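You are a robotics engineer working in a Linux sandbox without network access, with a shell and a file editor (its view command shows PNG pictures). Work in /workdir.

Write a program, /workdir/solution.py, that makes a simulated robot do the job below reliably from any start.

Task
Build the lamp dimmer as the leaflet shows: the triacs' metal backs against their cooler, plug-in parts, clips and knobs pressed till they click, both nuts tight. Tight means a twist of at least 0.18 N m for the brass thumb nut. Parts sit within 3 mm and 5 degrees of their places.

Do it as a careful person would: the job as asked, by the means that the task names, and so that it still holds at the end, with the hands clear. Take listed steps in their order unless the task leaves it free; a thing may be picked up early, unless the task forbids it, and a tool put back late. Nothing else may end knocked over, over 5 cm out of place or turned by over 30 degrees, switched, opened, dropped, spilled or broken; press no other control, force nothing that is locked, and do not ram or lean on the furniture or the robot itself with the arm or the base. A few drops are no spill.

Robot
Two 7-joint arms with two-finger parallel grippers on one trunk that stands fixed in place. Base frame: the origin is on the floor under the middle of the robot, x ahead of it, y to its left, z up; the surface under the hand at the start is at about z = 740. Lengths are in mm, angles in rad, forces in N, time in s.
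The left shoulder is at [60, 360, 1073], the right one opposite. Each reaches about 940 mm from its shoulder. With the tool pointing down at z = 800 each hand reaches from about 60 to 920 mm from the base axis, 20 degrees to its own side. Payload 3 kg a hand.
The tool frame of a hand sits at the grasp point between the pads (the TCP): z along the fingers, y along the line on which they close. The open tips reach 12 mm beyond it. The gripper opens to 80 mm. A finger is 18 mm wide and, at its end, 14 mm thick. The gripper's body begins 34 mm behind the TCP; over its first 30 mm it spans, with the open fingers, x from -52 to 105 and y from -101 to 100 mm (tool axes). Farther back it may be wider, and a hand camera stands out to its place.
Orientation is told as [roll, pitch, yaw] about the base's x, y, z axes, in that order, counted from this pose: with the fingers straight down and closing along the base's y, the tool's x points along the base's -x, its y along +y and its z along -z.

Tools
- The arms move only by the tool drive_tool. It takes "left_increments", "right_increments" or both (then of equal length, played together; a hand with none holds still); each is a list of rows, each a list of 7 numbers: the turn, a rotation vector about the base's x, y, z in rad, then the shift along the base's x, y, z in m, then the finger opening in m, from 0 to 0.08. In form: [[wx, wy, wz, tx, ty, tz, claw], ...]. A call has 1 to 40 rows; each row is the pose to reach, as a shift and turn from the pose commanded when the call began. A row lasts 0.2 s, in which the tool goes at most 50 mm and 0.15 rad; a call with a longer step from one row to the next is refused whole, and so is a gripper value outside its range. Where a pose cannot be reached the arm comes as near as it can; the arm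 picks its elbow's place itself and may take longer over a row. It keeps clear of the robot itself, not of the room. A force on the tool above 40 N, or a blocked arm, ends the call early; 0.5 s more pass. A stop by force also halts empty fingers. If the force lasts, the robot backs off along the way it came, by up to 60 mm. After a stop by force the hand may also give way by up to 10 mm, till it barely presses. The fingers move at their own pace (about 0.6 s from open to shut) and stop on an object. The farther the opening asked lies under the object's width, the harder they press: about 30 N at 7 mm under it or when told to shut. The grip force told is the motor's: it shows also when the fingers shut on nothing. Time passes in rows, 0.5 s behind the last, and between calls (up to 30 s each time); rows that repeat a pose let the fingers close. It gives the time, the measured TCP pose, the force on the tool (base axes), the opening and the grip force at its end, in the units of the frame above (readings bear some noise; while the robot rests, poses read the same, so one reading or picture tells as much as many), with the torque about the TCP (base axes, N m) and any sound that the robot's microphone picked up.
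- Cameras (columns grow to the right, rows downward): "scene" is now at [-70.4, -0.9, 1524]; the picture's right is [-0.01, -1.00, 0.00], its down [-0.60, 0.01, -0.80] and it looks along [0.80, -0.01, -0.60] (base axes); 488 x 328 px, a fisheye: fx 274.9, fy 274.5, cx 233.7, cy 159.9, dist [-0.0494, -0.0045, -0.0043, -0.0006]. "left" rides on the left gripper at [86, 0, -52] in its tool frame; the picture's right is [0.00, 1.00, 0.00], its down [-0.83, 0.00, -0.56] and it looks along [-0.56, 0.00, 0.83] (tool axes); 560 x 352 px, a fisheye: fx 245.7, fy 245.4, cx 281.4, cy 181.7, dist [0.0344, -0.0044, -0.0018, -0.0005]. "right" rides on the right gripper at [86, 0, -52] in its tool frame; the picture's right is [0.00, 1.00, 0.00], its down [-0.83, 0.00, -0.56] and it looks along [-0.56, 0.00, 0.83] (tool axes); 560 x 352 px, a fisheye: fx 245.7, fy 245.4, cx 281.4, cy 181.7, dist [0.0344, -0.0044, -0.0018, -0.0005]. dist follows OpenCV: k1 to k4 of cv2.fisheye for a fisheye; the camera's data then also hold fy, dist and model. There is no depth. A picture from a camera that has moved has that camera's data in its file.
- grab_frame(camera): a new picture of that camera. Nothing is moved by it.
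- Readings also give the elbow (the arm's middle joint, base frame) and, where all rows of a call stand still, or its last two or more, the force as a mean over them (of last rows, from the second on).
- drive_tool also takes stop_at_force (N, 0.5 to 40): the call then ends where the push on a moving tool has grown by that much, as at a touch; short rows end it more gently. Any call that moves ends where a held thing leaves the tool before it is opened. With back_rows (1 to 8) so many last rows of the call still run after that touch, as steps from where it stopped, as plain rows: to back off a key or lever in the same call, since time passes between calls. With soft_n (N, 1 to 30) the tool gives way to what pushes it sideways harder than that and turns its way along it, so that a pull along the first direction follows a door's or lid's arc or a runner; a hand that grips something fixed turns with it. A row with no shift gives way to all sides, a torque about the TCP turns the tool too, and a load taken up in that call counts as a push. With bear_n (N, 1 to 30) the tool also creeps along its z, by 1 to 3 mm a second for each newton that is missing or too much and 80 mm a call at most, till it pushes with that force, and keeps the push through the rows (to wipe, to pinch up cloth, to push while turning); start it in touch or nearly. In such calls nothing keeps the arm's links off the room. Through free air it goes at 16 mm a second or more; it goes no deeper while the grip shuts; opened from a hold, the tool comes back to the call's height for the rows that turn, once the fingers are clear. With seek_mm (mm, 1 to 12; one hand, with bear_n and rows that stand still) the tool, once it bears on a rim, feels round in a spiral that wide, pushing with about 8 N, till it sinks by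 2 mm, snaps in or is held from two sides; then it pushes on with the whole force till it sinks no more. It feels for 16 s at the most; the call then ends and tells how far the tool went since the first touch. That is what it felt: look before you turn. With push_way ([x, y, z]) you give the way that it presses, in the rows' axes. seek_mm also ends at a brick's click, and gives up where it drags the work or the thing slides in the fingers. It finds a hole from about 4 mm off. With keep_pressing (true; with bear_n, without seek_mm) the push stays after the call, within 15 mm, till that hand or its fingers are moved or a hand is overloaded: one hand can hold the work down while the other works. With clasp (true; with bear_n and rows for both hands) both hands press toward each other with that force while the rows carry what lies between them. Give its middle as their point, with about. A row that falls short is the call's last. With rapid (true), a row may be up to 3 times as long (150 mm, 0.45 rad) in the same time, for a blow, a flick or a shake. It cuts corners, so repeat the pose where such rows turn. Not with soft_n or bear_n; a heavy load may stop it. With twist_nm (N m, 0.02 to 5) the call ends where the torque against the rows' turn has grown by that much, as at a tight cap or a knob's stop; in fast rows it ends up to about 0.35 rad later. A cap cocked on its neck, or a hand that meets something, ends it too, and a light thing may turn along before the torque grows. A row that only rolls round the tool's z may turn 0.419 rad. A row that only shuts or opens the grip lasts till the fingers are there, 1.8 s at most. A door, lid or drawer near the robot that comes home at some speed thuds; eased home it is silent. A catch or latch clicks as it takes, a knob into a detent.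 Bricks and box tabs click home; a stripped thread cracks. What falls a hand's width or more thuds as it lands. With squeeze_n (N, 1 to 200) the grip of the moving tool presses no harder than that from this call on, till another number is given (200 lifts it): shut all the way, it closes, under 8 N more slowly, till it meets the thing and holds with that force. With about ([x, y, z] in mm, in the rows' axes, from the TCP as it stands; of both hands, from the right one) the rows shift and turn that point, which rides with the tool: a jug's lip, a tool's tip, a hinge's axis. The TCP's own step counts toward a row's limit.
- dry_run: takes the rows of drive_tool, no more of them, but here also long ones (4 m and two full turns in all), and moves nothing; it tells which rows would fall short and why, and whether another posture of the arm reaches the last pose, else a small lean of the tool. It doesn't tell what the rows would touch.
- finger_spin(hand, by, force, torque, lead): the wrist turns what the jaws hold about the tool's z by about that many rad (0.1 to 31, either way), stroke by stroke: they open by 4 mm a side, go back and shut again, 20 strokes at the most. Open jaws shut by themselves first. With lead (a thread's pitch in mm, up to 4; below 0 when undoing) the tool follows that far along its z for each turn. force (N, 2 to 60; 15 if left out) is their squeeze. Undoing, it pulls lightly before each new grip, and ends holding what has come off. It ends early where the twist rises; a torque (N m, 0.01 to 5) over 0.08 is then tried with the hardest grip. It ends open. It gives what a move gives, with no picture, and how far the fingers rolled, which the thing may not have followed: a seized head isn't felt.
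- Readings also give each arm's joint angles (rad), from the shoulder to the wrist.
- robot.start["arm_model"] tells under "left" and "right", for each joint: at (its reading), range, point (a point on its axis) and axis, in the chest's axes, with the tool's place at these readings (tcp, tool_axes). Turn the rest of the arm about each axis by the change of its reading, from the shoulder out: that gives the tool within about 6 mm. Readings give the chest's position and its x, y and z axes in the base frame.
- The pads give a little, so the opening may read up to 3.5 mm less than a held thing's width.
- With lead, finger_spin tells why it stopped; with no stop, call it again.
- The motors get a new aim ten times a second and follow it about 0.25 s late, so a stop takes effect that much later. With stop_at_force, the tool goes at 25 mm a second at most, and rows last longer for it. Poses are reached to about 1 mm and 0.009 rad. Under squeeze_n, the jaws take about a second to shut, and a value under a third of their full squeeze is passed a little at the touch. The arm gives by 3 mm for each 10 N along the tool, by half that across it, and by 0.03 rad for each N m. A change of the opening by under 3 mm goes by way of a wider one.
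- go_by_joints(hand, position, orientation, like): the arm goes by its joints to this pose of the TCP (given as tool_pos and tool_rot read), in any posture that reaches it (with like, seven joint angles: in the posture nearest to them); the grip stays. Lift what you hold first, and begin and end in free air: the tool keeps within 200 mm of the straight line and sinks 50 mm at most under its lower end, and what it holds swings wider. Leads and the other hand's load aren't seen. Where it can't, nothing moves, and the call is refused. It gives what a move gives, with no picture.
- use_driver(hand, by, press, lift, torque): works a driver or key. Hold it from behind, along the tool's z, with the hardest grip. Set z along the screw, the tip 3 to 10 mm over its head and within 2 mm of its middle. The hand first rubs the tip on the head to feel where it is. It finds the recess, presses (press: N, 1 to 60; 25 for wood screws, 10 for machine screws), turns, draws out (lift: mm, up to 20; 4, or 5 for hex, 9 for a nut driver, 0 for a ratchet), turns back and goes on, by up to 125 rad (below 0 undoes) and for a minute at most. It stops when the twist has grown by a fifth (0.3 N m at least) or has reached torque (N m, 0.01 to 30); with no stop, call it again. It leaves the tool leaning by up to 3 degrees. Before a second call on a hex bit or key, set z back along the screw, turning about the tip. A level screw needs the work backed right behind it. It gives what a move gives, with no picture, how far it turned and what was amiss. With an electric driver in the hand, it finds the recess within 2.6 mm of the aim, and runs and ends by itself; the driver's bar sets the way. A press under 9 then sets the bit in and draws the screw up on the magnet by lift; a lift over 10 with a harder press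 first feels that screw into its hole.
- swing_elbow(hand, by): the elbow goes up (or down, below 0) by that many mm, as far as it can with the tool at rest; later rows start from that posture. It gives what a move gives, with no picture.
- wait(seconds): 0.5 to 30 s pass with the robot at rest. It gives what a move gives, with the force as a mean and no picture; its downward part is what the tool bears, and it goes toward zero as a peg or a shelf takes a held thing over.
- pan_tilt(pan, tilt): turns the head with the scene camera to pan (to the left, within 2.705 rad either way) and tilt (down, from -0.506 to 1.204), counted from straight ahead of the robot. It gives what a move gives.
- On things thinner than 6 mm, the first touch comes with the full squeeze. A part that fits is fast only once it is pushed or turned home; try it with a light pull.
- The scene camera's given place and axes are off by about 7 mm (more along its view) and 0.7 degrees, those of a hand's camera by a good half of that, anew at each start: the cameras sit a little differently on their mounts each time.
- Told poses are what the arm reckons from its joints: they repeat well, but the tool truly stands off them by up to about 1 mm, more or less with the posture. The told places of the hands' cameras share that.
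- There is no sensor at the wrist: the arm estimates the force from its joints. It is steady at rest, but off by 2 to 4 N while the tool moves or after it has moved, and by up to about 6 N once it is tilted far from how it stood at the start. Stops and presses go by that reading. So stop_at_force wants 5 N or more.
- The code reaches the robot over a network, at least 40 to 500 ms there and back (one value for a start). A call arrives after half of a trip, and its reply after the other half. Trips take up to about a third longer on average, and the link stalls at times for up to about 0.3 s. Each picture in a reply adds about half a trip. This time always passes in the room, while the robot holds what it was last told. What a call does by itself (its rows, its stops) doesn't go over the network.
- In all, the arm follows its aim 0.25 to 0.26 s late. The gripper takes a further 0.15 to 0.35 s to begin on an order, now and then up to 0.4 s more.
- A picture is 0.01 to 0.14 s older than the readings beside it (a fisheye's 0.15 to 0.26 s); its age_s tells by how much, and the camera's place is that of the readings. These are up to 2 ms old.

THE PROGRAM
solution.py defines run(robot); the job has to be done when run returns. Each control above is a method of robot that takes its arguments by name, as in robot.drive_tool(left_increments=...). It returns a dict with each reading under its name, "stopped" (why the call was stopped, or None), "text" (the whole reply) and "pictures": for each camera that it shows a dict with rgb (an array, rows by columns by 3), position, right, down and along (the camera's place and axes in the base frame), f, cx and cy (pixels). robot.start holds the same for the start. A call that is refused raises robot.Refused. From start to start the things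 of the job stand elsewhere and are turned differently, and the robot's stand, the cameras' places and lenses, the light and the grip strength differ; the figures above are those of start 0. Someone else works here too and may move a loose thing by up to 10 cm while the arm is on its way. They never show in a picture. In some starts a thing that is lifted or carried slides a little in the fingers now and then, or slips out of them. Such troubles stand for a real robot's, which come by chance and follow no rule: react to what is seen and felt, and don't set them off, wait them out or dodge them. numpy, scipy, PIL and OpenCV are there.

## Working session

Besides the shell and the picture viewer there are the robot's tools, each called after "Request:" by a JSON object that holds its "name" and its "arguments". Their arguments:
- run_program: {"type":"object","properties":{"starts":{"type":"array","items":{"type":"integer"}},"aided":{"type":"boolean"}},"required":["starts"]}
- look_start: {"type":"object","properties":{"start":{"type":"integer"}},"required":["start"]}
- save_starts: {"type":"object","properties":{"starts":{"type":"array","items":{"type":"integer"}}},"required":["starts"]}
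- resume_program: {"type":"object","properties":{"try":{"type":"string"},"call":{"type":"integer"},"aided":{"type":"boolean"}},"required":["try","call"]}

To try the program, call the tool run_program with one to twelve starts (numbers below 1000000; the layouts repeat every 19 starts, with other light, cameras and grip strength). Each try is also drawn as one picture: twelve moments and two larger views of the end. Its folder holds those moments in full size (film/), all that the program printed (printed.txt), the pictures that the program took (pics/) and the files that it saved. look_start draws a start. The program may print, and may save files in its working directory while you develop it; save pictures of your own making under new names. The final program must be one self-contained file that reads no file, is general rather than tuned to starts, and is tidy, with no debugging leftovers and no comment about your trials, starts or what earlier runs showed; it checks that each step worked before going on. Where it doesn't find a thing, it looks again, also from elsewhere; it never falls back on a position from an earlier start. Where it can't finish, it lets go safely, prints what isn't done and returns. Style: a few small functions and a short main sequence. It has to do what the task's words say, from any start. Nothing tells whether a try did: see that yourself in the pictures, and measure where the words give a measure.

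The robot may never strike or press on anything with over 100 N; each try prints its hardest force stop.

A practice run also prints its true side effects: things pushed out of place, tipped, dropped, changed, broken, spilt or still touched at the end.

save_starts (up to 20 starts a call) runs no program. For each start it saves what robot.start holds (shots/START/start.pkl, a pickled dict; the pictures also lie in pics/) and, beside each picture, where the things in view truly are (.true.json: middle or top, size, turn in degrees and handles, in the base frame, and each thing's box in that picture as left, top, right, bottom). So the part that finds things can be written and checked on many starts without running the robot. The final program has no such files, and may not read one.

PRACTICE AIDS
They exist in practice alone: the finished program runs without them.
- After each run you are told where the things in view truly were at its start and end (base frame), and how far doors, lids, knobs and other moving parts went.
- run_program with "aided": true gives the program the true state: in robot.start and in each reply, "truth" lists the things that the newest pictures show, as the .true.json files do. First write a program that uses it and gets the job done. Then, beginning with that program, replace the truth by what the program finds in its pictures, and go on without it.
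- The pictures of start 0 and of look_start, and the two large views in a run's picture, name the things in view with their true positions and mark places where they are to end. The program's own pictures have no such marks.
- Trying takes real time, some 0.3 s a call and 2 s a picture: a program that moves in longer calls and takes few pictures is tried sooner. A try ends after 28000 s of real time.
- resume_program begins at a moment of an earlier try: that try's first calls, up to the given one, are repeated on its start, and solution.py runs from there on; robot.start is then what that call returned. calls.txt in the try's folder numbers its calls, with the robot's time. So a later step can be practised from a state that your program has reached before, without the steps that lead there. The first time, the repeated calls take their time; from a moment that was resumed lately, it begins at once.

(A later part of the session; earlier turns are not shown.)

```bash
cd /workdir; cat src/h_steps.py
```

```text
# ---------------------------------------------------------------- finding a part

def survey(cell, views, ruled_out=()):
    """Finds the loose parts anew, the large ones first."""
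    cell.parts = cell.built
    levels = (28, 38) * bool(cell.parts) + (85,) * any(part.shape is COVER for part in cell.parts)
    for large in True, False:
        wanted = [kind for kind in KINDS.values() if (kind.shape.radius > 40) == large
                  for _ in kind.seats[sum(part.kind is kind for part in cell.parts):]]
        if wanted:
            cell.parts += spot(wanted, views, cell.things(), cell.ground, levels, ruled_out)


def study(cell, part):
    """Looks at a part from several sides till its pose is certain; returns the views, or None if it is not there."""
    arm = cell.arms[int(apply(inv(cell.kit), part.middle[None])[0, 0] > 0)]
    cell.park(cell.other(arm))
    views, target = [], apply(part.T, part.shape.skin[0][::12])
    while len(views) < 5:
        cell.travel(arm, *cell.viewpoint(arm, target, 110 + part.shape.radius / 2, views))
        views.append(cell.look(arm))
        if len(views) > 1:
            best, *rivals = discover(part, views, cell.things(part), cell.ground.prior(part.shape))
            rivals = [rival for rival in rivals if rival.score > best.score - 120]
            if best.is_there and not rivals or not best.is_there and len(views) > 2:
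                break
            if best.is_there:
                points, colours, _ = part.shape.skin
                telling = np.isin(colours, (COLOUR['pin'], COLOUR['metal']))
                part.T, target = best.T, np.vstack([apply(each.T, points[telling | ~telling.any()][::6]) for each in [best] + rivals])
    if best.is_there:
        part.T = best.T
        return views


def find(cell, kind, seat):
    """A loose part of a kind and close views of it; the whole bench is searched again where none is found."""
    ruled_out = []
    for shifted in 25, -25, 50, None:
        for part in sorted((part for part in cell.loose if part.kind is kind), key=lambda part: apart(part.T, seat)[0]):
            views = study(cell, part)
            if views:
                return part, views
            cell.parts.remove(part)
            ruled_out.append(part)
        if shifted:
            survey(cell, [view for arm in cell.arms for view in sweep(cell, arm, shifted)], ruled_out)
    raise Trouble(f'no {kind.name} is to be seen')


# ---------------------------------------------------------------- taking and leaving a part

def grasp(cell, part, grip, views=()):
    """From a pose behind the grip, closes in on the part under the camera's eye and takes hold."""
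    arm = grip.arm
    for back in 25, 0:
        views = [*views, cell.look(arm)]
        seen = track(part, views[-1:], cell.things(part))
        if not seen.is_there or norm(seen.middle - part.middle) > 5:
            raise Trouble(f'the {part.kind.name} is not where it was')
        part.T = measure(part, views, cell.things(part), 1, 1.5)[0]
        if arm.move(part.T @ grip.G @ shift(z=-back), stop_at_force=10, rest=1)['stopped']:
            raise Trouble(f'the hand met something on its way to the {part.kind.name}')
    arm.steer(part.T @ grip.G)
    arm.move(opening=0, squeeze_n=30)
    if not -4 < arm.width - grip.width < 2.5:
        raise Trouble(f'the fingers did not close on the {part.kind.name} as planned')
    arm.held, arm.grip = part, inv(grip.G)


def pick(cell, part, grip, views):
    arm = grip.arm
    cell.park(cell.other(arm))
    arm.move(opening=grip.opening)
    cell.travel(arm, grip.tool @ shift(z=-60))
    grasp(cell, part, grip, [view for view in views if view.arm is arm])
    carry(arm, shift(z=25) @ arm.aim, shift(z=75) @ arm.aim, pace=15)


def carry(arm, *poses, **options):
    if arm.move(*poses, **options)['stopped']:
        raise Trouble(f'the {arm.held.kind.name} was not carried on: {arm.reply["stopped"]}')


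def in_hand(cell, arm, views):
    """Measures how the part sits in the fingers."""
    part = arm.held
    seen = track(part, views, cell.things(part), (1, .6, 1), (1.5, 2.5, 1.5), arm.T)
    if not seen.is_there:
        raise Trouble(f'the {part.kind.name} does not sit in the fingers as it did')
    part.T, arm.grip = seen.T, inv(arm.T) @ seen.T


def release(arm, opening, back=60):
    """Lets go and draws the hand back."""
    arm.held = None
    arm.move(opening=opening)
    arm.move(arm.aim @ shift(z=-20), arm.aim @ shift(z=-back), pace=20)


def hand_over(cell, part, first, second, places):
    """Passes the part to the other hand; returns that hand's grip."""
    giver, taker = first.arm, second.arm
    T, q_first, q_second = meeting(cell, part, first, second)
    taker.move(opening=second.width + 8)
    cell.travel(giver, T @ first.G, q_first)
    waiting = T @ second.G @ shift(z=-65)
    cell.travel(taker, waiting, taker.solve(waiting[None], q_second)[0][0])
    in_hand(cell, giver, [cell.look(giver), cell.look(taker)])
    near = [place.changed(cost=place.cost + apart(place.G, second.G)[1] / 10) for place in places
            if place.arm is taker and place.width == second.width and apart(place.G, second.G)[1] < 35]
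    choices = pairings([first.changed(G=inv(giver.grip))], near)
    if not choices:
        raise Trouble(f'the {part.kind.name} cannot be handed over as it sits')
    second = choices[0][2]
    taker.move(part.T @ second.G @ shift(z=-50), rest=1)
    grasp(cell, part, second)
    release(giver, first.width + 8, 70)
    cell.park(giver)
    return second


def push(arm, depth, force):
    """Pushes straight down by up to a depth, or till a force is reached; tells whether something clicked."""
    reply = arm.move(shift(z=-depth) @ arm.aim, stop_at_force=force, pace=3, rest=2)
    return 'snap' in reply.get('heard', '')


def put_down(cell, arm):
    """Leaves the held part at a free place."""
    cell.park(cell.other(arm))
    tool = free_place(cell, arm)
    cell.travel(arm, shift(z=50) @ tool)
    if not arm.move(shift(z=5) @ tool, stop_at_force=7)['stopped']:
        push(arm, 33, 6)
    release(arm, arm.width + 8)


def reach_for(cell, arm, tool):
    """Sets the shut fingertips down on something."""
    cell.park(cell.other(arm))
    arm.move(opening=0, squeeze_n=10)
    cell.travel(arm, shift(z=50) @ tool)
    arm.move(shift(z=12) @ tool, stop_at_force=10)


def drag(cell, part, arm, tool, step):
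    """Slides a part along the ground under the fingertips."""
    reach_for(cell, arm, tool)
    push(arm, 16, 5)
    arm.move(step @ arm.aim, bear_n=7, push_way=[0, 0, -1], pace=5)
    arm.move(shift(z=50) @ arm.aim)
    part.T = step @ part.T


def make_room(cell, part, views):
    """Gets a part out of a tight spot: lifts it elsewhere, or drags it out, or moves its nearest neighbour away."""
    picks = pick_options(cell, part)
    way = None if picks and picks[0].cost < 6 or part.kind.large else way_out(cell, part)
    if way:
        return drag(cell, part, *way)
    if not picks:
        part = min((other for other in cell.loose if other is not part), key=lambda other: gaps(part.shape, part.T[None], [other], 150)[0], default=None)
        views = part and study(cell, part)
        picks = views and pick_options(cell, part)
    if not picks:
        raise Trouble('there is no way to get at the part')
    pick(cell, part, picks[0], views)
    put_down(cell, picks[0].arm)


# ---------------------------------------------------------------- seating a part

def registered(cell, arm):
    """A new view whose camera pose is corrected on the board, or on the kit while the board is not in."""
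    view, mark = cell.look(arm), (cell.built + cell.fixed)[0]
    others = cell.things(mark) + view.hands
    step, _ = adjust(lambda step: [(view, view.T @ nudge(step), mark, others)], [1] * 3 + [.005] * 3, (5, 3, 2, 2))
    view.T = view.T @ nudge(step)
    return view


def bring(cell, arm, seat):
    """Carries the part to just over its seat, and sets the other hand's camera beside it."""
    part, watcher, entry = arm.held, cell.other(arm), arm.held.kind.entry
    cell.travel(arm, shift(z=entry + 35) @ seat @ inv(arm.grip))
    in_hand(cell, arm, [cell.look(arm)])
    carry(arm, shift(z=entry + 8) @ seat @ inv(arm.grip), stop_at_force=10)
    points = part.shape.skin[0][::4]
    x, _, z = apply(arm.grip, points).T
    way = [Thing(thing.shape, shift(z=up) @ thing.T) for thing in arm.body() + [part] for up in (-entry - 8, -entry / 2, 45 - entry)]
    watcher.move(opening=80)
    cell.travel(watcher, *cell.viewpoint(watcher, apply(part.T, points[(np.abs(x) > 9) | (z > 12)][::2]),
                                         110 + part.shape.radius / 2, along=arm.T[:3, 1], avoid=way))


def line_up(cell, arm, goal):
    """Brings the held part exactly to a pose, watched by both cameras."""
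    for _ in range(3):
        in_hand(cell, arm, [registered(cell, each) for each in cell.arms])
        mm, degrees = apart(arm.held.T, goal)
        arm.steer(goal @ inv(arm.grip))
        if mm < 1.2 and degrees < 2:
            break


def insert(cell, arm, seat):
    """Lowers the held part into its seat, feeling for the way in where it catches; tells whether it clicked."""
    part, kind = arm.held, arm.held.kind

    def left():
        return part.T[2, 3] - seat[2, 3]

    for _ in range(3):
        line_up(cell, arm, shift(z=kind.entry + 5) @ seat)
        clicked = push(arm, left() + 2, 7)
        if kind.clicks and not clicked:
            clicked = push(arm, left() + 4, 15)
        if not clicked and left() > (kind.entry + 1 if part.shape is NUT else 2.5):
            clicked = 'snap' in arm.move(bear_n=12, seek_mm=3, push_way=[0, 0, -1], rest=4).get('heard', '')
            clicked = clicked or push(arm, left() + 2, 7)
        if kind.clicks and not clicked and left() < kind.entry - 2:
            return push(arm, left() + 8, 28)
        if clicked or left() < (kind.entry + 1 if part.shape is NUT else 2.5):
            return clicked
        carry(arm, shift(z=kind.entry + 5 - left()) @ arm.aim, pace=8)
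    raise Trouble(f'the {kind.name} does not go in')


def misfit(part, seat):
    """How far a part lies beside and over its seat, and how far it leans."""
    off = part.middle - apply(seat, part.shape.middle[None])[0]
    return norm(off[:2]), off[2], np.degrees(np.arccos(min(part.T[:3, 2] @ seat[:3, 2], 1)))


def press_home(cell, part, seat):
    """Presses on the part with the shut fingertips; it has to click, or to lie as low as it can."""
    top = top_of(Part(part.kind, seat))
    for arm, tool in touches(cell, part, top)[:1]:
        reach_for(cell, arm, tool)
        clicked = push(arm, 16, 15) or push(arm, 12, 28)
        left = arm.T[2, 3] - tool[2, 3]
        arm.move(shift(z=50) @ arm.aim)
        if abs(left) < (3.5 if clicked else 2):
            return
    raise Trouble(f'the {part.kind.name} cannot be pressed home')


def tighten(cell, arm):
    """Runs the nut down its stud and tightens it."""
    cell.park(cell.other(arm))
    arm.held = None
    for _ in range(4):
        reply = arm.read(cell.robot.finger_spin(hand=arm.side, by=25, force=20, torque=.3, lead=1))
        arm.aim, arm.opening = arm.T, arm.width
        if 'twist' in reply['text']:
            return
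    raise Trouble('the nut does not get tight')


def seat_part(cell, part, views, seat):
    """Takes a part, turns it upright if need be and puts it into its seat; tells whether it is done."""
    places = seat_options(cell, part, seat)
    first, grip = plan(cell, part, places) or (None, None)
    if not first:
        make_room(cell, part, views)
        return False
    pick(cell, part, first, views)
    if grip.arm is not first.arm:
        grip = hand_over(cell, part, first, grip, places)
    arm, seat = grip.arm, grip.seat
    bring(cell, arm, seat)
    clicked = insert(cell, arm, seat)
    if part.shape is NUT:
        tighten(cell, arm)
        part.T = seat
    release(arm, grip.opening)
    seen = track(part, [registered(cell, each) for each in cell.arms], cell.things(part))
    beside, over, lean = misfit(seen, seat)
    if not seen.is_there or beside > 3 or lean > 10:
        raise Trouble(f'the {part.kind.name} did not stay in its seat')
    if part.kind.clicks and (not clicked or over > 2.5):
        press_home(cell, part, seat)
    elif over > 2.5:
        raise Trouble(f'the {part.kind.name} is not all the way down')
    part.T, part.built_in = seen.T if part.shape is BOARD else seat, True
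    return True


# ---------------------------------------------------------------- the job

def clear_hands(cell):
    """Gets both hands empty and out of the way."""
    for arm in sorted(cell.arms, key=lambda arm: arm.held is not None):
        arm.move()
        if arm.held and (arm.width < 2 or arm.squeeze < 5):
            cell.parts.remove(arm.held)
            arm.held = None
        if arm.held and not cell.other(arm).held:
            carry(arm, shift(z=max(cell.kit[2, 3] + 100 - lowest(arm.held, arm.held.T), 0)) @ arm.aim, pace=15)
            put_down(cell, arm)
        elif arm.room(arm.q[None], cell.obstacles(arm))[0] < 20:
            release(arm, arm.width + 6 * (arm.squeeze > 5))
        cell.park(arm)


def build_in(cell, kind, place):
    """Seats one part of a kind at a place of the board, starting again after each mishap."""
    seat = (cell.built[0].T if cell.built else cell.kit @ shift(z=21.6)) @ place
    for _ in range(10):
        try:
            if seat_part(cell, *find(cell, kind, seat), seat):
                return
        except Trouble as trouble:
            print(f'Trying again: {trouble}')
            clear_hands(cell)
    raise Trouble(f'a {kind.name} could not be built in')


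def run(robot):
    cell = Cell(robot)
    try:
        survey(cell, get_bearings(cell))
        for kind in KINDS.values():
            for place in kind.seats:
                build_in(cell, kind, place)
        clear_hands(cell)
    except Trouble as trouble:
        print(f'Not done: {trouble}')
```

```bash
cd /workdir; cat dev/lib.py dev/hooks.py dev/build.py dev/ed.py dev/replay.py dev/ovs.py dev/record.py
```

```text
import sys,os,glob,json,pickle,time
os.chdir('/workdir'); sys.path.insert(0,'/workdir/dev')
import util
from util import save,sheet
from PIL import Image
for _f in sorted(glob.glob('/workdir/src/*.py')): exec(compile(open(_f).read(),_f,'exec'),globals())
np.set_printoptions(precision=2,suppress=True,linewidth=170)
def oldviews(d):
    import ba
    P=ba.loadrun(d); cal=pickle.load(open(d+'/cal.pkl','rb')) if os.path.exists(d+'/cal.pkl') else None
    V=[]
    for p in P:
        q=ba.fix(p,cal[p['cam']]) if cal else p
        v=View(p,pose(q['position'],util.camR(q)),[Thing(hand(round(p["w"]*2)/2),pose(p["tp"],p["tR"]))],(150,150,140)); v.name=p['name']; v.cam=p['cam']; v.tool=pose(p['tp'],p['tR']); v.w=p['w']
        v.told=pose(p['position'],util.camR(p))
        V.append(v)
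    return V
def draw(view,things,others=(),s=3,crop=None,gamma=.7,res=False):
    im=(255*np.clip(view.rgb*.6,0,1)**gamma).astype(np.uint8)
    im=cv2.resize(im,None,fx=s,fy=s,interpolation=cv2.INTER_CUBIC)
    for t in things:
        pt,px,n,c=outline(view,t,[o for o in list(things)+list(others) if o is not t]+view.hands,3000)
        for p in px: cv2.circle(im,tuple(np.round(((p+.5)*s-.5)*16).astype(int)),10,(255,0,255),-1,cv2.LINE_AA,4)
    if crop is not None:
        if isinstance(crop,(int,float)):
            c=view.project(things[0].middle); crop=(c[0]-crop,c[1]-crop,c[0]+crop,c[1]+crop)
        x0,y0,x1,y1=[int(a*s) for a in crop]; im=np.pad(im,((900,900),(900,900),(0,0)))[y0+900:y1+900,x0+900:x1+900]
    return im
def show(T): 
    return '%s rpy %s'%(T[:3,3].round(2),Rotation.from_matrix(T[:3,:3]).as_euler('xyz',degrees=True).round(2))
def fit_dims(build,p,frames,views,others,reaches=(5,4,3,3,2,2,2),spread=2.,spacing=1.5,extra=None):
    """build(**p) -> solids; frames: one pose per view (or one for all); fits all entries of p"""
    p=dict(p); keys=list(p)
    if isinstance(frames,np.ndarray) and frames.ndim==2: frames=[frames]*len(views)
    for r in reaches:
        S=build(**p); sh=[Shape([s],spacing) for s in S]; idx=[i for i,s in enumerate(S) if not s.faint]
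        D=[]
        for k in keys:
            S2=build(**{**p,k:p[k]+.05}); d=[]
            for a,b in zip(S,S2):
                A=np.eye(4); A[:3]=np.linalg.lstsq(np.c_[a.corners,np.ones(len(a.corners))],b.corners,rcond=None)[0].T; d.append((A-np.eye(4))/.05)
            D.append(d)
        D=np.array(D); whole=Shape(S)
        def sights(step):
            A=np.eye(4)+np.tensordot(step,D,1)
            return [(v,v.T,Thing(sh[i],F@A[i]),[Thing(whole,F)]+others+v.hands) for v,F in zip(views,frames) for i in idx]
        st,e=adjust(sights,np.ones(len(keys))*spread,(r,))
        for k,s in zip(keys,st): p[k]+=s
    print({k:round(float(v),2) for k,v in p.items()},'ev %.2f n %d'%(e.mean(),len(e)))
    return p
class _A: pass
def unpack(d):
    v=View(dict(rgb=d['rgb'],f=d['focal'][0],fy=d['focal'][1],cx=d['centre'][0],cy=d['centre'][1],dist=d['bend'][:-1][::-1]),d['T'],[Thing(LINK if isinstance(w,str) else hand(round(w*2)/2),T) for w,T in d['hands']],d['white'])
    v.tool=d['tool']; v.side=d['side']; return v
def collected(d):
    D=pickle.load(open(d+'/views.pkl','rb')); D['survey']=[unpack(v) for v in D['survey']]; D['close']=[(t,[unpack(v) for v in s]) for t,s in D['close']]
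    D['fixed']=[Thing(s,D['kit']) for s in (KIT,TABLE,WALL,*HOLDERS)]; return D
NAMES={'dimmer board':'board','dimmer cover':'cover','triac cooler':'cooler','power triac':'triac','spring clip':'clip','ring choke':'choke','plug-in fuse':'fuse','mains capacitor':'capacitor','brass thumb nut':'nut','dimmer knob':'knob'}
RUNS=['runs/009_start2']+['runs/010_start%d'%s for s in (0,3,7,9,12,16,20,32)]
def tilt_yaw(T): return np.degrees(np.arccos(np.clip(T[2,2],-1,1))),np.degrees(np.arctan2(T[1,0],T[0,0]))

def stream(f):
    f=open(f,'rb')
    while True:
        try: yield pickle.load(f)
        except (EOFError,pickle.UnpicklingError): return
def unmeta(m):
    k,T=m
    return Part(KINDS[k],T) if isinstance(k,str) else Thing([KIT,TABLE,WALL,LEAFLET,LINK,*HOLDERS][k],T) if isinstance(k,int) else Thing(hand(round(k*2)/2),T)
def cases(d,want=lambda c:True):
    rec=open(d+'/record.bin','rb')
    for c in stream(d+'/cases.bin'):
        c['kind']=c['part'] and c['part'][0]
        if not want(c): continue
        V=[]
        for m in c['views']:
            rec.seek(m['at']); v=View(pickle.load(rec)[2]['pictures'][m['side']],m['T'],[unmeta(h) for h in m['hands']],m['white']); v.tool=m['tool']; v.side=m['side']; V.append(v)
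        c['views']=V; c['things']=[unmeta(t) for t in c['things']]; c['part']=c['part'] and unmeta(c['part']); c['kit']=c['things'][0].T
        yield c
def terr(p,truth):
    c=[t for t in truth or [] if NAMES.get(t['name'])==p.kind.name]
    if not c: return np.full(3,np.nan),np.nan
    t=min(c,key=lambda t:norm(p.middle-t['centre'])); return np.array(t['centre'])-p.middle,tilt_yaw(p.T)[0]-t['tilt']


_log = open('log.txt', 'w')
def say(*a):
    print('[%d]' % len(_calls), *a, file=_log, flush=True)
def _truth(part):
    names = dict(board='dimmer board', cover='dimmer cover', cooler='triac cooler', triac='power triac', clip='spring clip', choke='ring choke', fuse='plug-in fuse', capacitor='mains capacitor', nut='brass thumb nut', knob='dimmer knob')
    r = _calls[-1][2] if _calls and not isinstance(_calls[-1][2], str) else {}
    c = [t for t in r.get('truth') or [] if t['name'] == names[part.kind.name]]
    if not c: return ''
    t = min(c, key=lambda t: norm(part.middle - t['centre']))
    return ' true %s tilt %d/%d' % ((np.array(t['centre']) - part.middle).round(1).tolist(), t['tilt'], round(np.degrees(np.arccos(np.clip(part.T[2, 2], -1, 1)))))
def _hook():
    import sys, os, pickle
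    g = globals(); count = [0]
    def overlay(view, things, others, size=240):
        p = things[0]; c = view.project(p.middle); r = float(min(170, p.shape.radius * 1.7 * 245 / norm(view.eye - p.middle)))
        k = size / 2 / r; M = np.array([[k, 0, size / 2 - k * c[0]], [0, k, size / 2 - k * c[1]]])
        im = (255 * np.clip(cv2.warpAffine(view.rgb, M, (size, size), flags=cv2.INTER_CUBIC) * .7, 0, 1) ** .7).astype(np.uint8)
        for t, col in zip(things, [(255, 0, 255), (0, 255, 255), (255, 255, 0)]):
            for q in outline(view, t, [o for o in list(things) + list(others) if o is not t] + view.hands, 300)[1]:
                cv2.circle(im, tuple(np.round((M @ np.r_[q, 1]) * 16).astype(int)), 7, col, -1, cv2.LINE_AA, 4)
        return im
    def snap(name, part, views, things):
        from PIL import Image
        os.makedirs('ov', exist_ok=True); count[0] += 1
        extra = [t for t in things if t.shape is BOARD and norm(t.middle - part.middle) < 130]
        ims = [overlay(v, [part] + extra, things) for v in views[-3:]]
        txt = '%d %s %s %.1f/%.2f' % (count[0], name, part.kind.name[:5], part.colour_fit, part.edge_fit)
        cv2.putText(ims[0], txt, (3, 14), 0, .45, (255, 255, 0))
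        Image.fromarray(np.hstack(ims)).save('ov/%03d_%s_%s.png' % (count[0], name, part.kind.name)); return txt
    cases = open('cases.bin', 'wb')
    shapes = {id(s): k for k, s in enumerate([KIT, TABLE, WALL, LEAFLET, LINK, *HOLDERS])}
    def meta(t):
        return (t.kind.name if isinstance(t, Part) else shapes[id(t.shape)] if id(t.shape) in shapes else float(np.ptp([s.corners[:, 1].mean() for s in t.shape.solids[:8:4]]) - 9.2), t.T.copy())
    def case(what, caller, part, views, things, args, result):
        pickle.dump(dict(n=count[0], what=what, caller=caller, part=part and meta(part), things=[meta(t) for t in things], args=args, result=result,
                         truth=_calls[-1][2].get('truth'), views=[dict(at=v.at, T=v.T, white=v.arm.white, side=v.arm.side, tool=v.tool, hands=[meta(t) for t in v.hands]) for v in views]), cases); cases.flush()
    look0 = Arm.look
    def look(self, hands):
        v = look0(self, hands); v.at = _calls[-1][1]; return v
    Arm.look = look
    def wrap(name):
        def deco(f):
            old = g[name]
            g[name] = lambda *a, **k: f(old, sys._getframe(1).f_code.co_name, *a, **k)
        return deco
    @wrap('track')
    def _(old, caller, part, views, things, *a, **k):
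        r = old(part, views, things, *a, **k)
        say('   %s moved %.1f mm %.1f deg%s' % (snap(caller, r, views, things), norm(r.middle - part.middle), apart(r.T, part.T)[1], _truth(r)))
        case('track', caller, part, views, things, a, r.T); return r
    @wrap('discover')
    def _(old, caller, guess, views, things, prior):
        r = old(guess, views, things, prior)
        if caller != 'spot': say('   %s %s%s' % (snap('study', r[0], views, things), [round(p.score) for p in r], _truth(r[0]))); case('study', caller, guess, views, things, (), r[0].T)
        return r
    @wrap('plan')
    def _(old, caller, cell, part, places):
        o = old(cell, part, places)
        if not o: say('  NO PLAN'); return o
        a, b = o
        say('  plan %.1f+%.1f %s w%d/%d tilt %.0f %s' % (a.cost, b.cost, a.arm.side, a.width, a.opening, tilt(a.tool), a.G[:3, 3].round()) + (' -> %s w%d' % (b.arm.side, b.width) if b.arm is not a.arm else '') + ' place tilt %.0f %s' % (tilt(b.tool), b.G[:3, 3].round()))
        return o
    @wrap('survey')
    def _(old, caller, cell, *a):
        old(cell, *a); case('survey', caller, None, a[0], cell.fixed + cell.leaflet + cell.built, (), [meta(p) for p in cell.loose]); say('SURVEY', ' '.join('%s(%d,%d)' % (p.kind.name[:4], *apply(inv(cell.kit), p.middle[None])[0, :2]) for p in cell.loose))
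    @wrap('build_in')
    def _(old, caller, cell, kind, place):
        say(kind.name.upper(), place[:3, 3]); g['_seat'] = (cell.built[0].T if cell.built else cell.kit @ shift(z=21.6)) @ place
        pickle.dump(dict(call=len(_calls), kit=cell.kit, leaflet=cell.leaflet[0].T, parts=[(p.kind.name, p.T, p.built_in) for p in cell.parts],
                         arms=[(a.mount, a.white, a.q, a.T, a.aim, a.width, a.opening) for a in cell.arms]), open('state_%02d.pkl' % len(cell.built), 'wb'))
        return old(cell, kind, place)
    @wrap('push')
    def _(old, caller, arm, depth, force):
        z = arm.T[2, 3]; r = old(arm, depth, force)
        say('    push %d N went %.1f of %.1f' % (force, z - arm.T[2, 3], depth), 'off %s' % (arm.held.T - _seat)[:3, 3].round(1) if arm.held else '', 'F', arm.force.round(), 'w', arm.width, 'stop' if arm.reply['stopped'] else '', arm.reply.get('heard', '')); return r
    @wrap('misfit')
    def _(old, caller, part, seat):
        r = old(part, seat); say('  misfit', np.round(r, 1)); return r
    @wrap('grasp')
    def _(old, caller, cell, part, grip, *a):
        try: old(cell, part, grip, *a)
        finally: say('  grasp w %.1f of %d F %s g %.0f' % (grip.arm.width, grip.width, grip.arm.force.round(), grip.arm.squeeze))
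    for name in 'drag put_down press_home tighten clear_hands hand_over'.split():
        @wrap(name)
        def _(old, caller, *a, name=name):
            say('  --', name); return old(*a)
    move0 = Arm.move
    def move(self, *a, **k):
        r = move0(self, *a, **k)
        if 'bear_n' in k: say('    bear', k, 'off %s' % (self.held.T - _seat)[:3, 3].round(1) if self.held else '', self.force.round(), r['text'].split('head pan')[1].splitlines()[1:])
        return r
    Arm.move = move
    read0 = Arm.read
    def read(self, reply):
        r = read0(self, reply)
        if _calls and _calls[-1][0] == 'finger_spin': say('    spin', (self.T - _seat)[:3, 3].round(1), self.width, r['text'].split('head pan')[1].splitlines()[1:])
        elif r.get('heard') and 'snap' not in r['heard']: say('    HEARD', r['heard'])
        return r
    Arm.read = read
    def init(self, *a):
        Exception.__init__(self, *a); say('TROUBLE', *a)
    Trouble.__init__ = init
_hook()
run = recorded(run)
import sys,glob,os
os.chdir('/workdir')
s=''.join(open(f).read() for f in sorted(glob.glob('src/*.py')))
if len(sys.argv)>1: s+=open('dev/record.py').read()+''.join(open('dev/'+f+'.py').read() for f in sys.argv[1:])
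open('solution.py','w').write(s); compile(s,'solution.py','exec'); print(len(s.splitlines()),'lines')
import os; os.chdir('/workdir')
def sub(f,a,b):
    f='src/'+f+'.py' if '/' not in f else f
    s=open(f).read(); assert s.count(a)==1,(f,a,s.count(a)); open(f,'w').write(s.replace(a,b))
def between(f,a,b,new):
    f='src/'+f+'.py' if '/' not in f else f
    s=open(f).read(); i=s.index(a); j=s.index(b,i) if b else len(s); open(f,'w').write(s[:i]+new+s[j:])
import sys,os,pickle
# replays a record through a build of the program, in another folder
src,rec,out=sys.argv[1:4]; src=os.path.abspath(src)
def stream(f):
    f=open(f,'rb')
    while True:
        try: yield pickle.load(f)
        except EOFError: return
if rec.endswith('.pkl'): start,L=pickle.load(open(rec,'rb')); L=iter(L)
else: L=stream(os.path.abspath(rec)); start=next(L)
class R:
    class Refused(Exception): pass
    def __getattr__(s,name):
        def call(**k):
            n,kw,r=next(L); assert n==name,(n,name)
            if isinstance(r,str): raise R.Refused(r)
            return r
        return call
R.start=start; os.makedirs(out,exist_ok=True); os.chdir(out); g={'__name__':'sol'}; exec(compile(open(src).read(),src,'exec'),g); g['run'](R())
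import sys,glob
from PIL import Image
d=sys.argv[1]; a,b=int(sys.argv[2]),int(sys.argv[3])
fs=[f for f in sorted(glob.glob(d+'/ov/*.png')) if a<=int(f.split('/')[-1][:3])<=b]
W=1800; x=y=0; out=Image.new('RGB',(W,6000)); h=0
for f in fs:
    im=Image.open(f)
    if x+im.width>W: x=0; y+=h+4
    out.paste(im,(x,y)); x+=im.width; h=im.height
out.crop((0,0,W,y+h)).save('/tmp/o.png')


_calls = []
class Recorder:
    """development only: keeps every call and reply"""
    def __init__(self, robot):
        import pickle
        self.r, self.start, self.Refused, self.log = robot, robot.start, robot.Refused, _calls
        self.f = open('record.bin', 'wb'); pickle.dump(dict(self.start), self.f)
    def __getattr__(self, name):
        import pickle
        def call(**kw):
            try:
                reply = getattr(self.r, name)(**kw)
            except self.Refused as e:
                self.log.append((name, None, str(e))); pickle.dump((name, kw, str(e)), self.f); raise
            self.log.append((name, self.f.tell(), {k: v for k, v in reply.items() if k in ('truth', 'time')}))
            pickle.dump((name, kw, dict(reply)), self.f); self.f.flush()
            return reply
        return call
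def show(T):
    return '%s %s' % (T[:3, 3].round(1).tolist(), Rotation.from_matrix(T[:3, :3]).as_euler('xyz', degrees=True).round(1).tolist())
def recorded(main):
    def run(robot):
        import time, traceback, resource
        r = Recorder(robot); t = time.process_time()
        try: main(r)
        except Exception: traceback.print_exc(file=__import__('sys').stdout)
        finally: print('cpu %.0f s, %d MB' % (time.process_time() - t, resource.getrusage(0).ru_maxrss / 1000))
    return run
```

```bash
cd /workdir; cat rep/012_3/log.txt | cut -c1-220 | head -60; echo; cat rep/012_12/log.txt | cut -c1-220 | head -40; ls rep/012_3 runs
```

```text
[32] SURVEY boar(319,98) cool(304,-53) cove(-333,89) chok(-84,-95) chok(22,-150) capa(-43,-183) nut(390,-91) nut(327,-160) capa(-298,-124) fuse(-90,-132) knob(-151,57) knob(-219,-51) clip(206,-34) tria(162,273) clip(134,
[32] BOARD [0. 0. 0.]
[36]    1 study board 2.0/0.62 [39393] true [-0.3, -0.5, -0.0] tilt 0/0
[36]   plan 3.0+2.3 right w9/18 tilt 10 [21. 26. 15.] place tilt 10 [21. 26. 15.]
[41]    2 grasp board 2.3/0.66 moved 0.7 mm 0.2 deg true [0.3, -0.1, 0.2] tilt 0/0
[43]    3 grasp board 2.0/0.64 moved 0.5 mm 0.3 deg true [0.2, 0.2, 0.3] tilt 0/0
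[48]   grasp w 8.7 of 9 F [ 1. -0. -2.] g 28
[51]    4 in_hand board 2.0/0.15 moved 2.0 mm 15.0 deg true [0.5, -1.3, 2.6] tilt 0/15
[51] TROUBLE the board does not sit in the fingers as it did
[51]   -- clear_hands
[54]   -- put_down
[58]     push 6 N went 7.3 of 33.0 off [114.9 -80.   -3.4] F [ 2.  1. -0.] w 8.7 stop 
[65]    5 study board 1.9/0.62 [33426] true [-0.6, -0.4, 0.7] tilt 11/11
[65]   plan 2.0+2.5 right w10/19 tilt 16 [ -2. -11.  15.] place tilt 10 [ -2. -11.  15.]
[69]    6 grasp board 2.1/0.65 moved 0.7 mm 0.2 deg true [-0.3, -0.5, 1.3] tilt 11/11
[71]    7 grasp board 1.9/0.65 moved 0.4 mm 0.1 deg true [-0.1, -0.7, 0.9] tilt 11/11
[76]   grasp w 9.9 of 10 F [3. 2. 1.] g 31
[79]    8 in_hand board 1.8/0.11 moved 7.1 mm 14.5 deg true [1.0, 6.1, 4.1] tilt 0/14
[79] TROUBLE the board does not sit in the fingers as it did
[79]   -- clear_hands
[82]   -- put_down
[86]     push 6 N went 8.0 of 33.0 off [114.6 -59.7  -4.2] F [ 0. -0.  2.] w 9.9 stop 
[93]    9 study board 1.8/0.58 [32417] true [-0.2, -0.1, 0.2] tilt 11/11
[93]   plan 2.2+2.3 right w10/19 tilt 15 [ 14. -11.  15.] place tilt 10 [ 14. -11.  15.]
[97]    10 grasp board 2.2/0.68 moved 0.9 mm 0.5 deg true [-0.4, -0.9, -0.3] tilt 11/11
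[99]    11 grasp board 1.9/0.16 moved 9.4 mm 2.7 deg true [0.2, 7.6, 5.0] tilt 11/9
[99] TROUBLE the board is not where it was
[99]   grasp w 18.9 of 10 F [2. 1. 2.] g 0
[99]   -- clear_hands
[108]    12 study board 1.7/0.61 [23344] true [-0.2, -0.0, 0.2] tilt 11/11
[108]   plan 2.1+2.4 right w10/19 tilt 15 [ -2. -11.  15.] place tilt 10 [ -2. -11.  15.]
[111]    13 grasp board 2.1/0.67 moved 0.5 mm 0.6 deg true [-0.4, -0.4, 0.5] tilt 11/11
[113]    14 grasp board 1.8/0.63 moved 0.3 mm 0.1 deg true [-0.1, -0.5, 0.3] tilt 11/11
[118]   grasp w 9.9 of 10 F [ 2. -1.  1.] g 31
[121]    15 in_hand board 1.9/0.16 moved 6.3 mm 12.3 deg true [1.3, 4.6, 4.5] tilt 1/12
[121] TROUBLE the board does not sit in the fingers as it did
[121]   -- clear_hands
[124]   -- put_down
[128]     push 6 N went 11.6 of 33.0 off [ 115.5 -180.    -8.3] F [ 2. -1. -1.] w 9.9 stop 
[135]    16 study board 2.2/0.64 [42910] true [-0.2, -0.2, 1.0] tilt 9/9
[135]   plan 2.3+2.2 right w9/18 tilt 10 [-21.  26.  15.] place tilt 10 [-21.  26.  15.]
[138]    17 grasp board 1.6/0.65 moved 0.8 mm 0.0 deg true [0.1, -0.7, 0.3] tilt 9/9
[140]    18 grasp board 1.9/0.59 moved 0.4 mm 0.2 deg true [0.1, -0.6, 0.6] tilt 9/9
[145]   grasp w 8.7 of 9 F [4. 0. 2.] g 28
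[148]    19 in_hand board 1.5/0.15 moved 11.9 mm 56.6 deg true [1.6, 9.1, 7.2] tilt 1/56
[148] TROUBLE the board does not sit in the fingers as it did
[148]   -- clear_hands
[151]   -- put_down
[155]     push 6 N went 6.3 of 33.0 off [115.1 -79.8  -3.2] F [ 3. -0.  0.] w 8.7 stop 
[162]    20 study board 1.9/0.66 [37014] true [-0.0, -0.3, 0.8] tilt 11/11
[162]   plan 2.0+2.5 right w10/19 tilt 15 [ -2. -11.  15.] place tilt 10 [ -2. -11.  15.]
[166]    21 grasp board 2.1/0.21 moved 7.8 mm 4.7 deg true [-2.3, 7.0, -0.3] tilt 11/15
[166] TROUBLE the board is not where it was
[166]   grasp w 18.7 of 10 F [ 2. -0.  3.] g 0
[166]   -- clear_hands
[175]    22 study board 1.9/0.65 [38083] true [0.1, -0.5, 0.7] tilt 11/11
[175]   plan 2.2+2.2 right w10/19 tilt 15 [ 14. -11.  15.] place tilt 10 [ 14. -11.  15.]
[178]    23 grasp board 2.2/0.65 moved 0.4 mm 0.1 deg true [0.5, -0.6, 0.8] tilt 11/11
[180]    24 grasp board 1.7/0.21 moved 8.3 mm 3.1 deg true [0.6, 7.6, 2.4] tilt 11/11
[180] TROUBLE the board is not where it was

[32] SURVEY boar(359,56) cool(304,-53) cove(-254,75) chok(-114,-154) nut(363,-177) capa(-287,-32) nut(267,-158) capa(-365,-60) chok(-392,-113) knob(-267,-74) fuse(-77,-172) knob(-146,-70) clip(185,-7) clip(208,-40) tria(
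[32] BOARD [0. 0. 0.]
[37]    1 study board 2.2/0.76 [48224] true [-0.6, -0.5, 0.4] tilt 8/8
[37]   plan 2.3+2.3 right w9/18 tilt 3 [-21.  26.  15.] place tilt 10 [-21.  26.  15.]
[40]    2 grasp board 1.7/0.74 moved 1.2 mm 0.3 deg true [-0.4, 0.6, 0.1] tilt 8/8
[42]    3 grasp board 1.8/0.73 moved 1.3 mm 0.2 deg true [-0.7, 0.7, -0.0] tilt 8/8
[47]   grasp w 8.8 of 9 F [-2. -2.  1.] g 29
[50]    4 in_hand board 1.1/0.14 moved 3.4 mm 4.3 deg true [0.5, -1.6, 3.6] tilt 0/4
[50] TROUBLE the board does not sit in the fingers as it did
[50]   -- clear_hands
[53]   -- put_down
[57]     push 6 N went 13.1 of 33.0 off [  69.6 -339.9   -9.9] F [-2.  3.  2.] w 8.8 stop 
[64]    5 study board 2.1/0.60 [34554] true [-0.0, -0.3, 0.2] tilt 9/9
[64]   plan 2.2+2.2 right w10/19 tilt 2 [ 14. -11.  15.] place tilt 10 [ 14. -11.  15.]
[68]    6 grasp board 2.3/0.67 moved 1.0 mm 0.3 deg true [0.5, -1.0, 0.7] tilt 9/9
[70]    7 grasp board 1.6/0.35 moved 1.7 mm 1.8 deg true [-0.8, -0.6, 1.6] tilt 9/10
[75]   grasp w 9.9 of 10 F [-2. -2.  2.] g 24
[78]    8 in_hand board 1.5/0.10 moved 16.4 mm 10.4 deg true [-1.0, 11.5, 10.0] tilt 0/10
[78] TROUBLE the board does not sit in the fingers as it did
[78]   -- clear_hands
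[81]   -- put_down
[85]     push 6 N went 9.7 of 33.0 off [  92.1 -339.8   -6.1] F [-1.  1.  0.] w 9.7 stop 
[93]    9 study board 2.0/0.66 [33924] true [-0.5, -0.8, -0.2] tilt 8/8
[93]   plan 2.3+2.3 right w9/18 tilt 3 [21. 26. 15.] place tilt 10 [21. 26. 15.]
[97]    10 grasp board 2.0/0.23 moved 4.6 mm 3.2 deg true [2.2, -1.7, 3.4] tilt 8/11
[97] TROUBLE the board is not where it was
[97]   grasp w 17.7 of 9 F [-2.  3.  2.] g 0
[97]   -- clear_hands
[104]    11 study board 2.0/0.69 [38454] true [-0.0, -0.5, 0.9] tilt 8/8
[104]   plan 2.2+2.4 right w10/19 tilt 3 [ 14. -11.  15.] place tilt 10 [ 14. -11.  15.]
[107]    12 grasp board 2.2/0.62 moved 0.8 mm 0.3 deg true [-0.3, -1.2, 0.6] tilt 8/8
[109]    13 grasp board 1.4/0.37 moved 1.5 mm 2.9 deg true [1.0, -0.2, -0.0] tilt 8/10
[114]   grasp w 9.9 of 10 F [ 0. -1.  2.] g 24
[117]    14 in_hand board 1.8/0.14 moved 9.9 mm 32.2 deg true [0.5, 5.0, 8.4] tilt 0/32
[117] TROUBLE the board does not sit in the fingers as it did
[117]   -- clear_hands
[120]   -- put_down
[124]     push 6 N went 11.8 of 33.0 off [ 114.9 -179.7   -8.7] F [-2.  0.  2.] w 9.9 stop 
[133]    15 study board 1.6/0.26 [29855] true [-2.2, -3.5, 4.0] tilt 1/6
[135]    16 study board 1.9/0.58 [34002] true [0.7, 0.2, 0.1] tilt 1/1
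rep/012_3:
cases.bin
log.txt
ov
record.bin
state_00.pkl

runs:
002_start18
003_start18
004_start0
005_start18
006_start18
007_start11
008_start14
009_start2
010_start0
010_start12
010_start16
010_start20
010_start3
010_start32
010_start7
010_start9
011_start3
012_start12
012_start3
```

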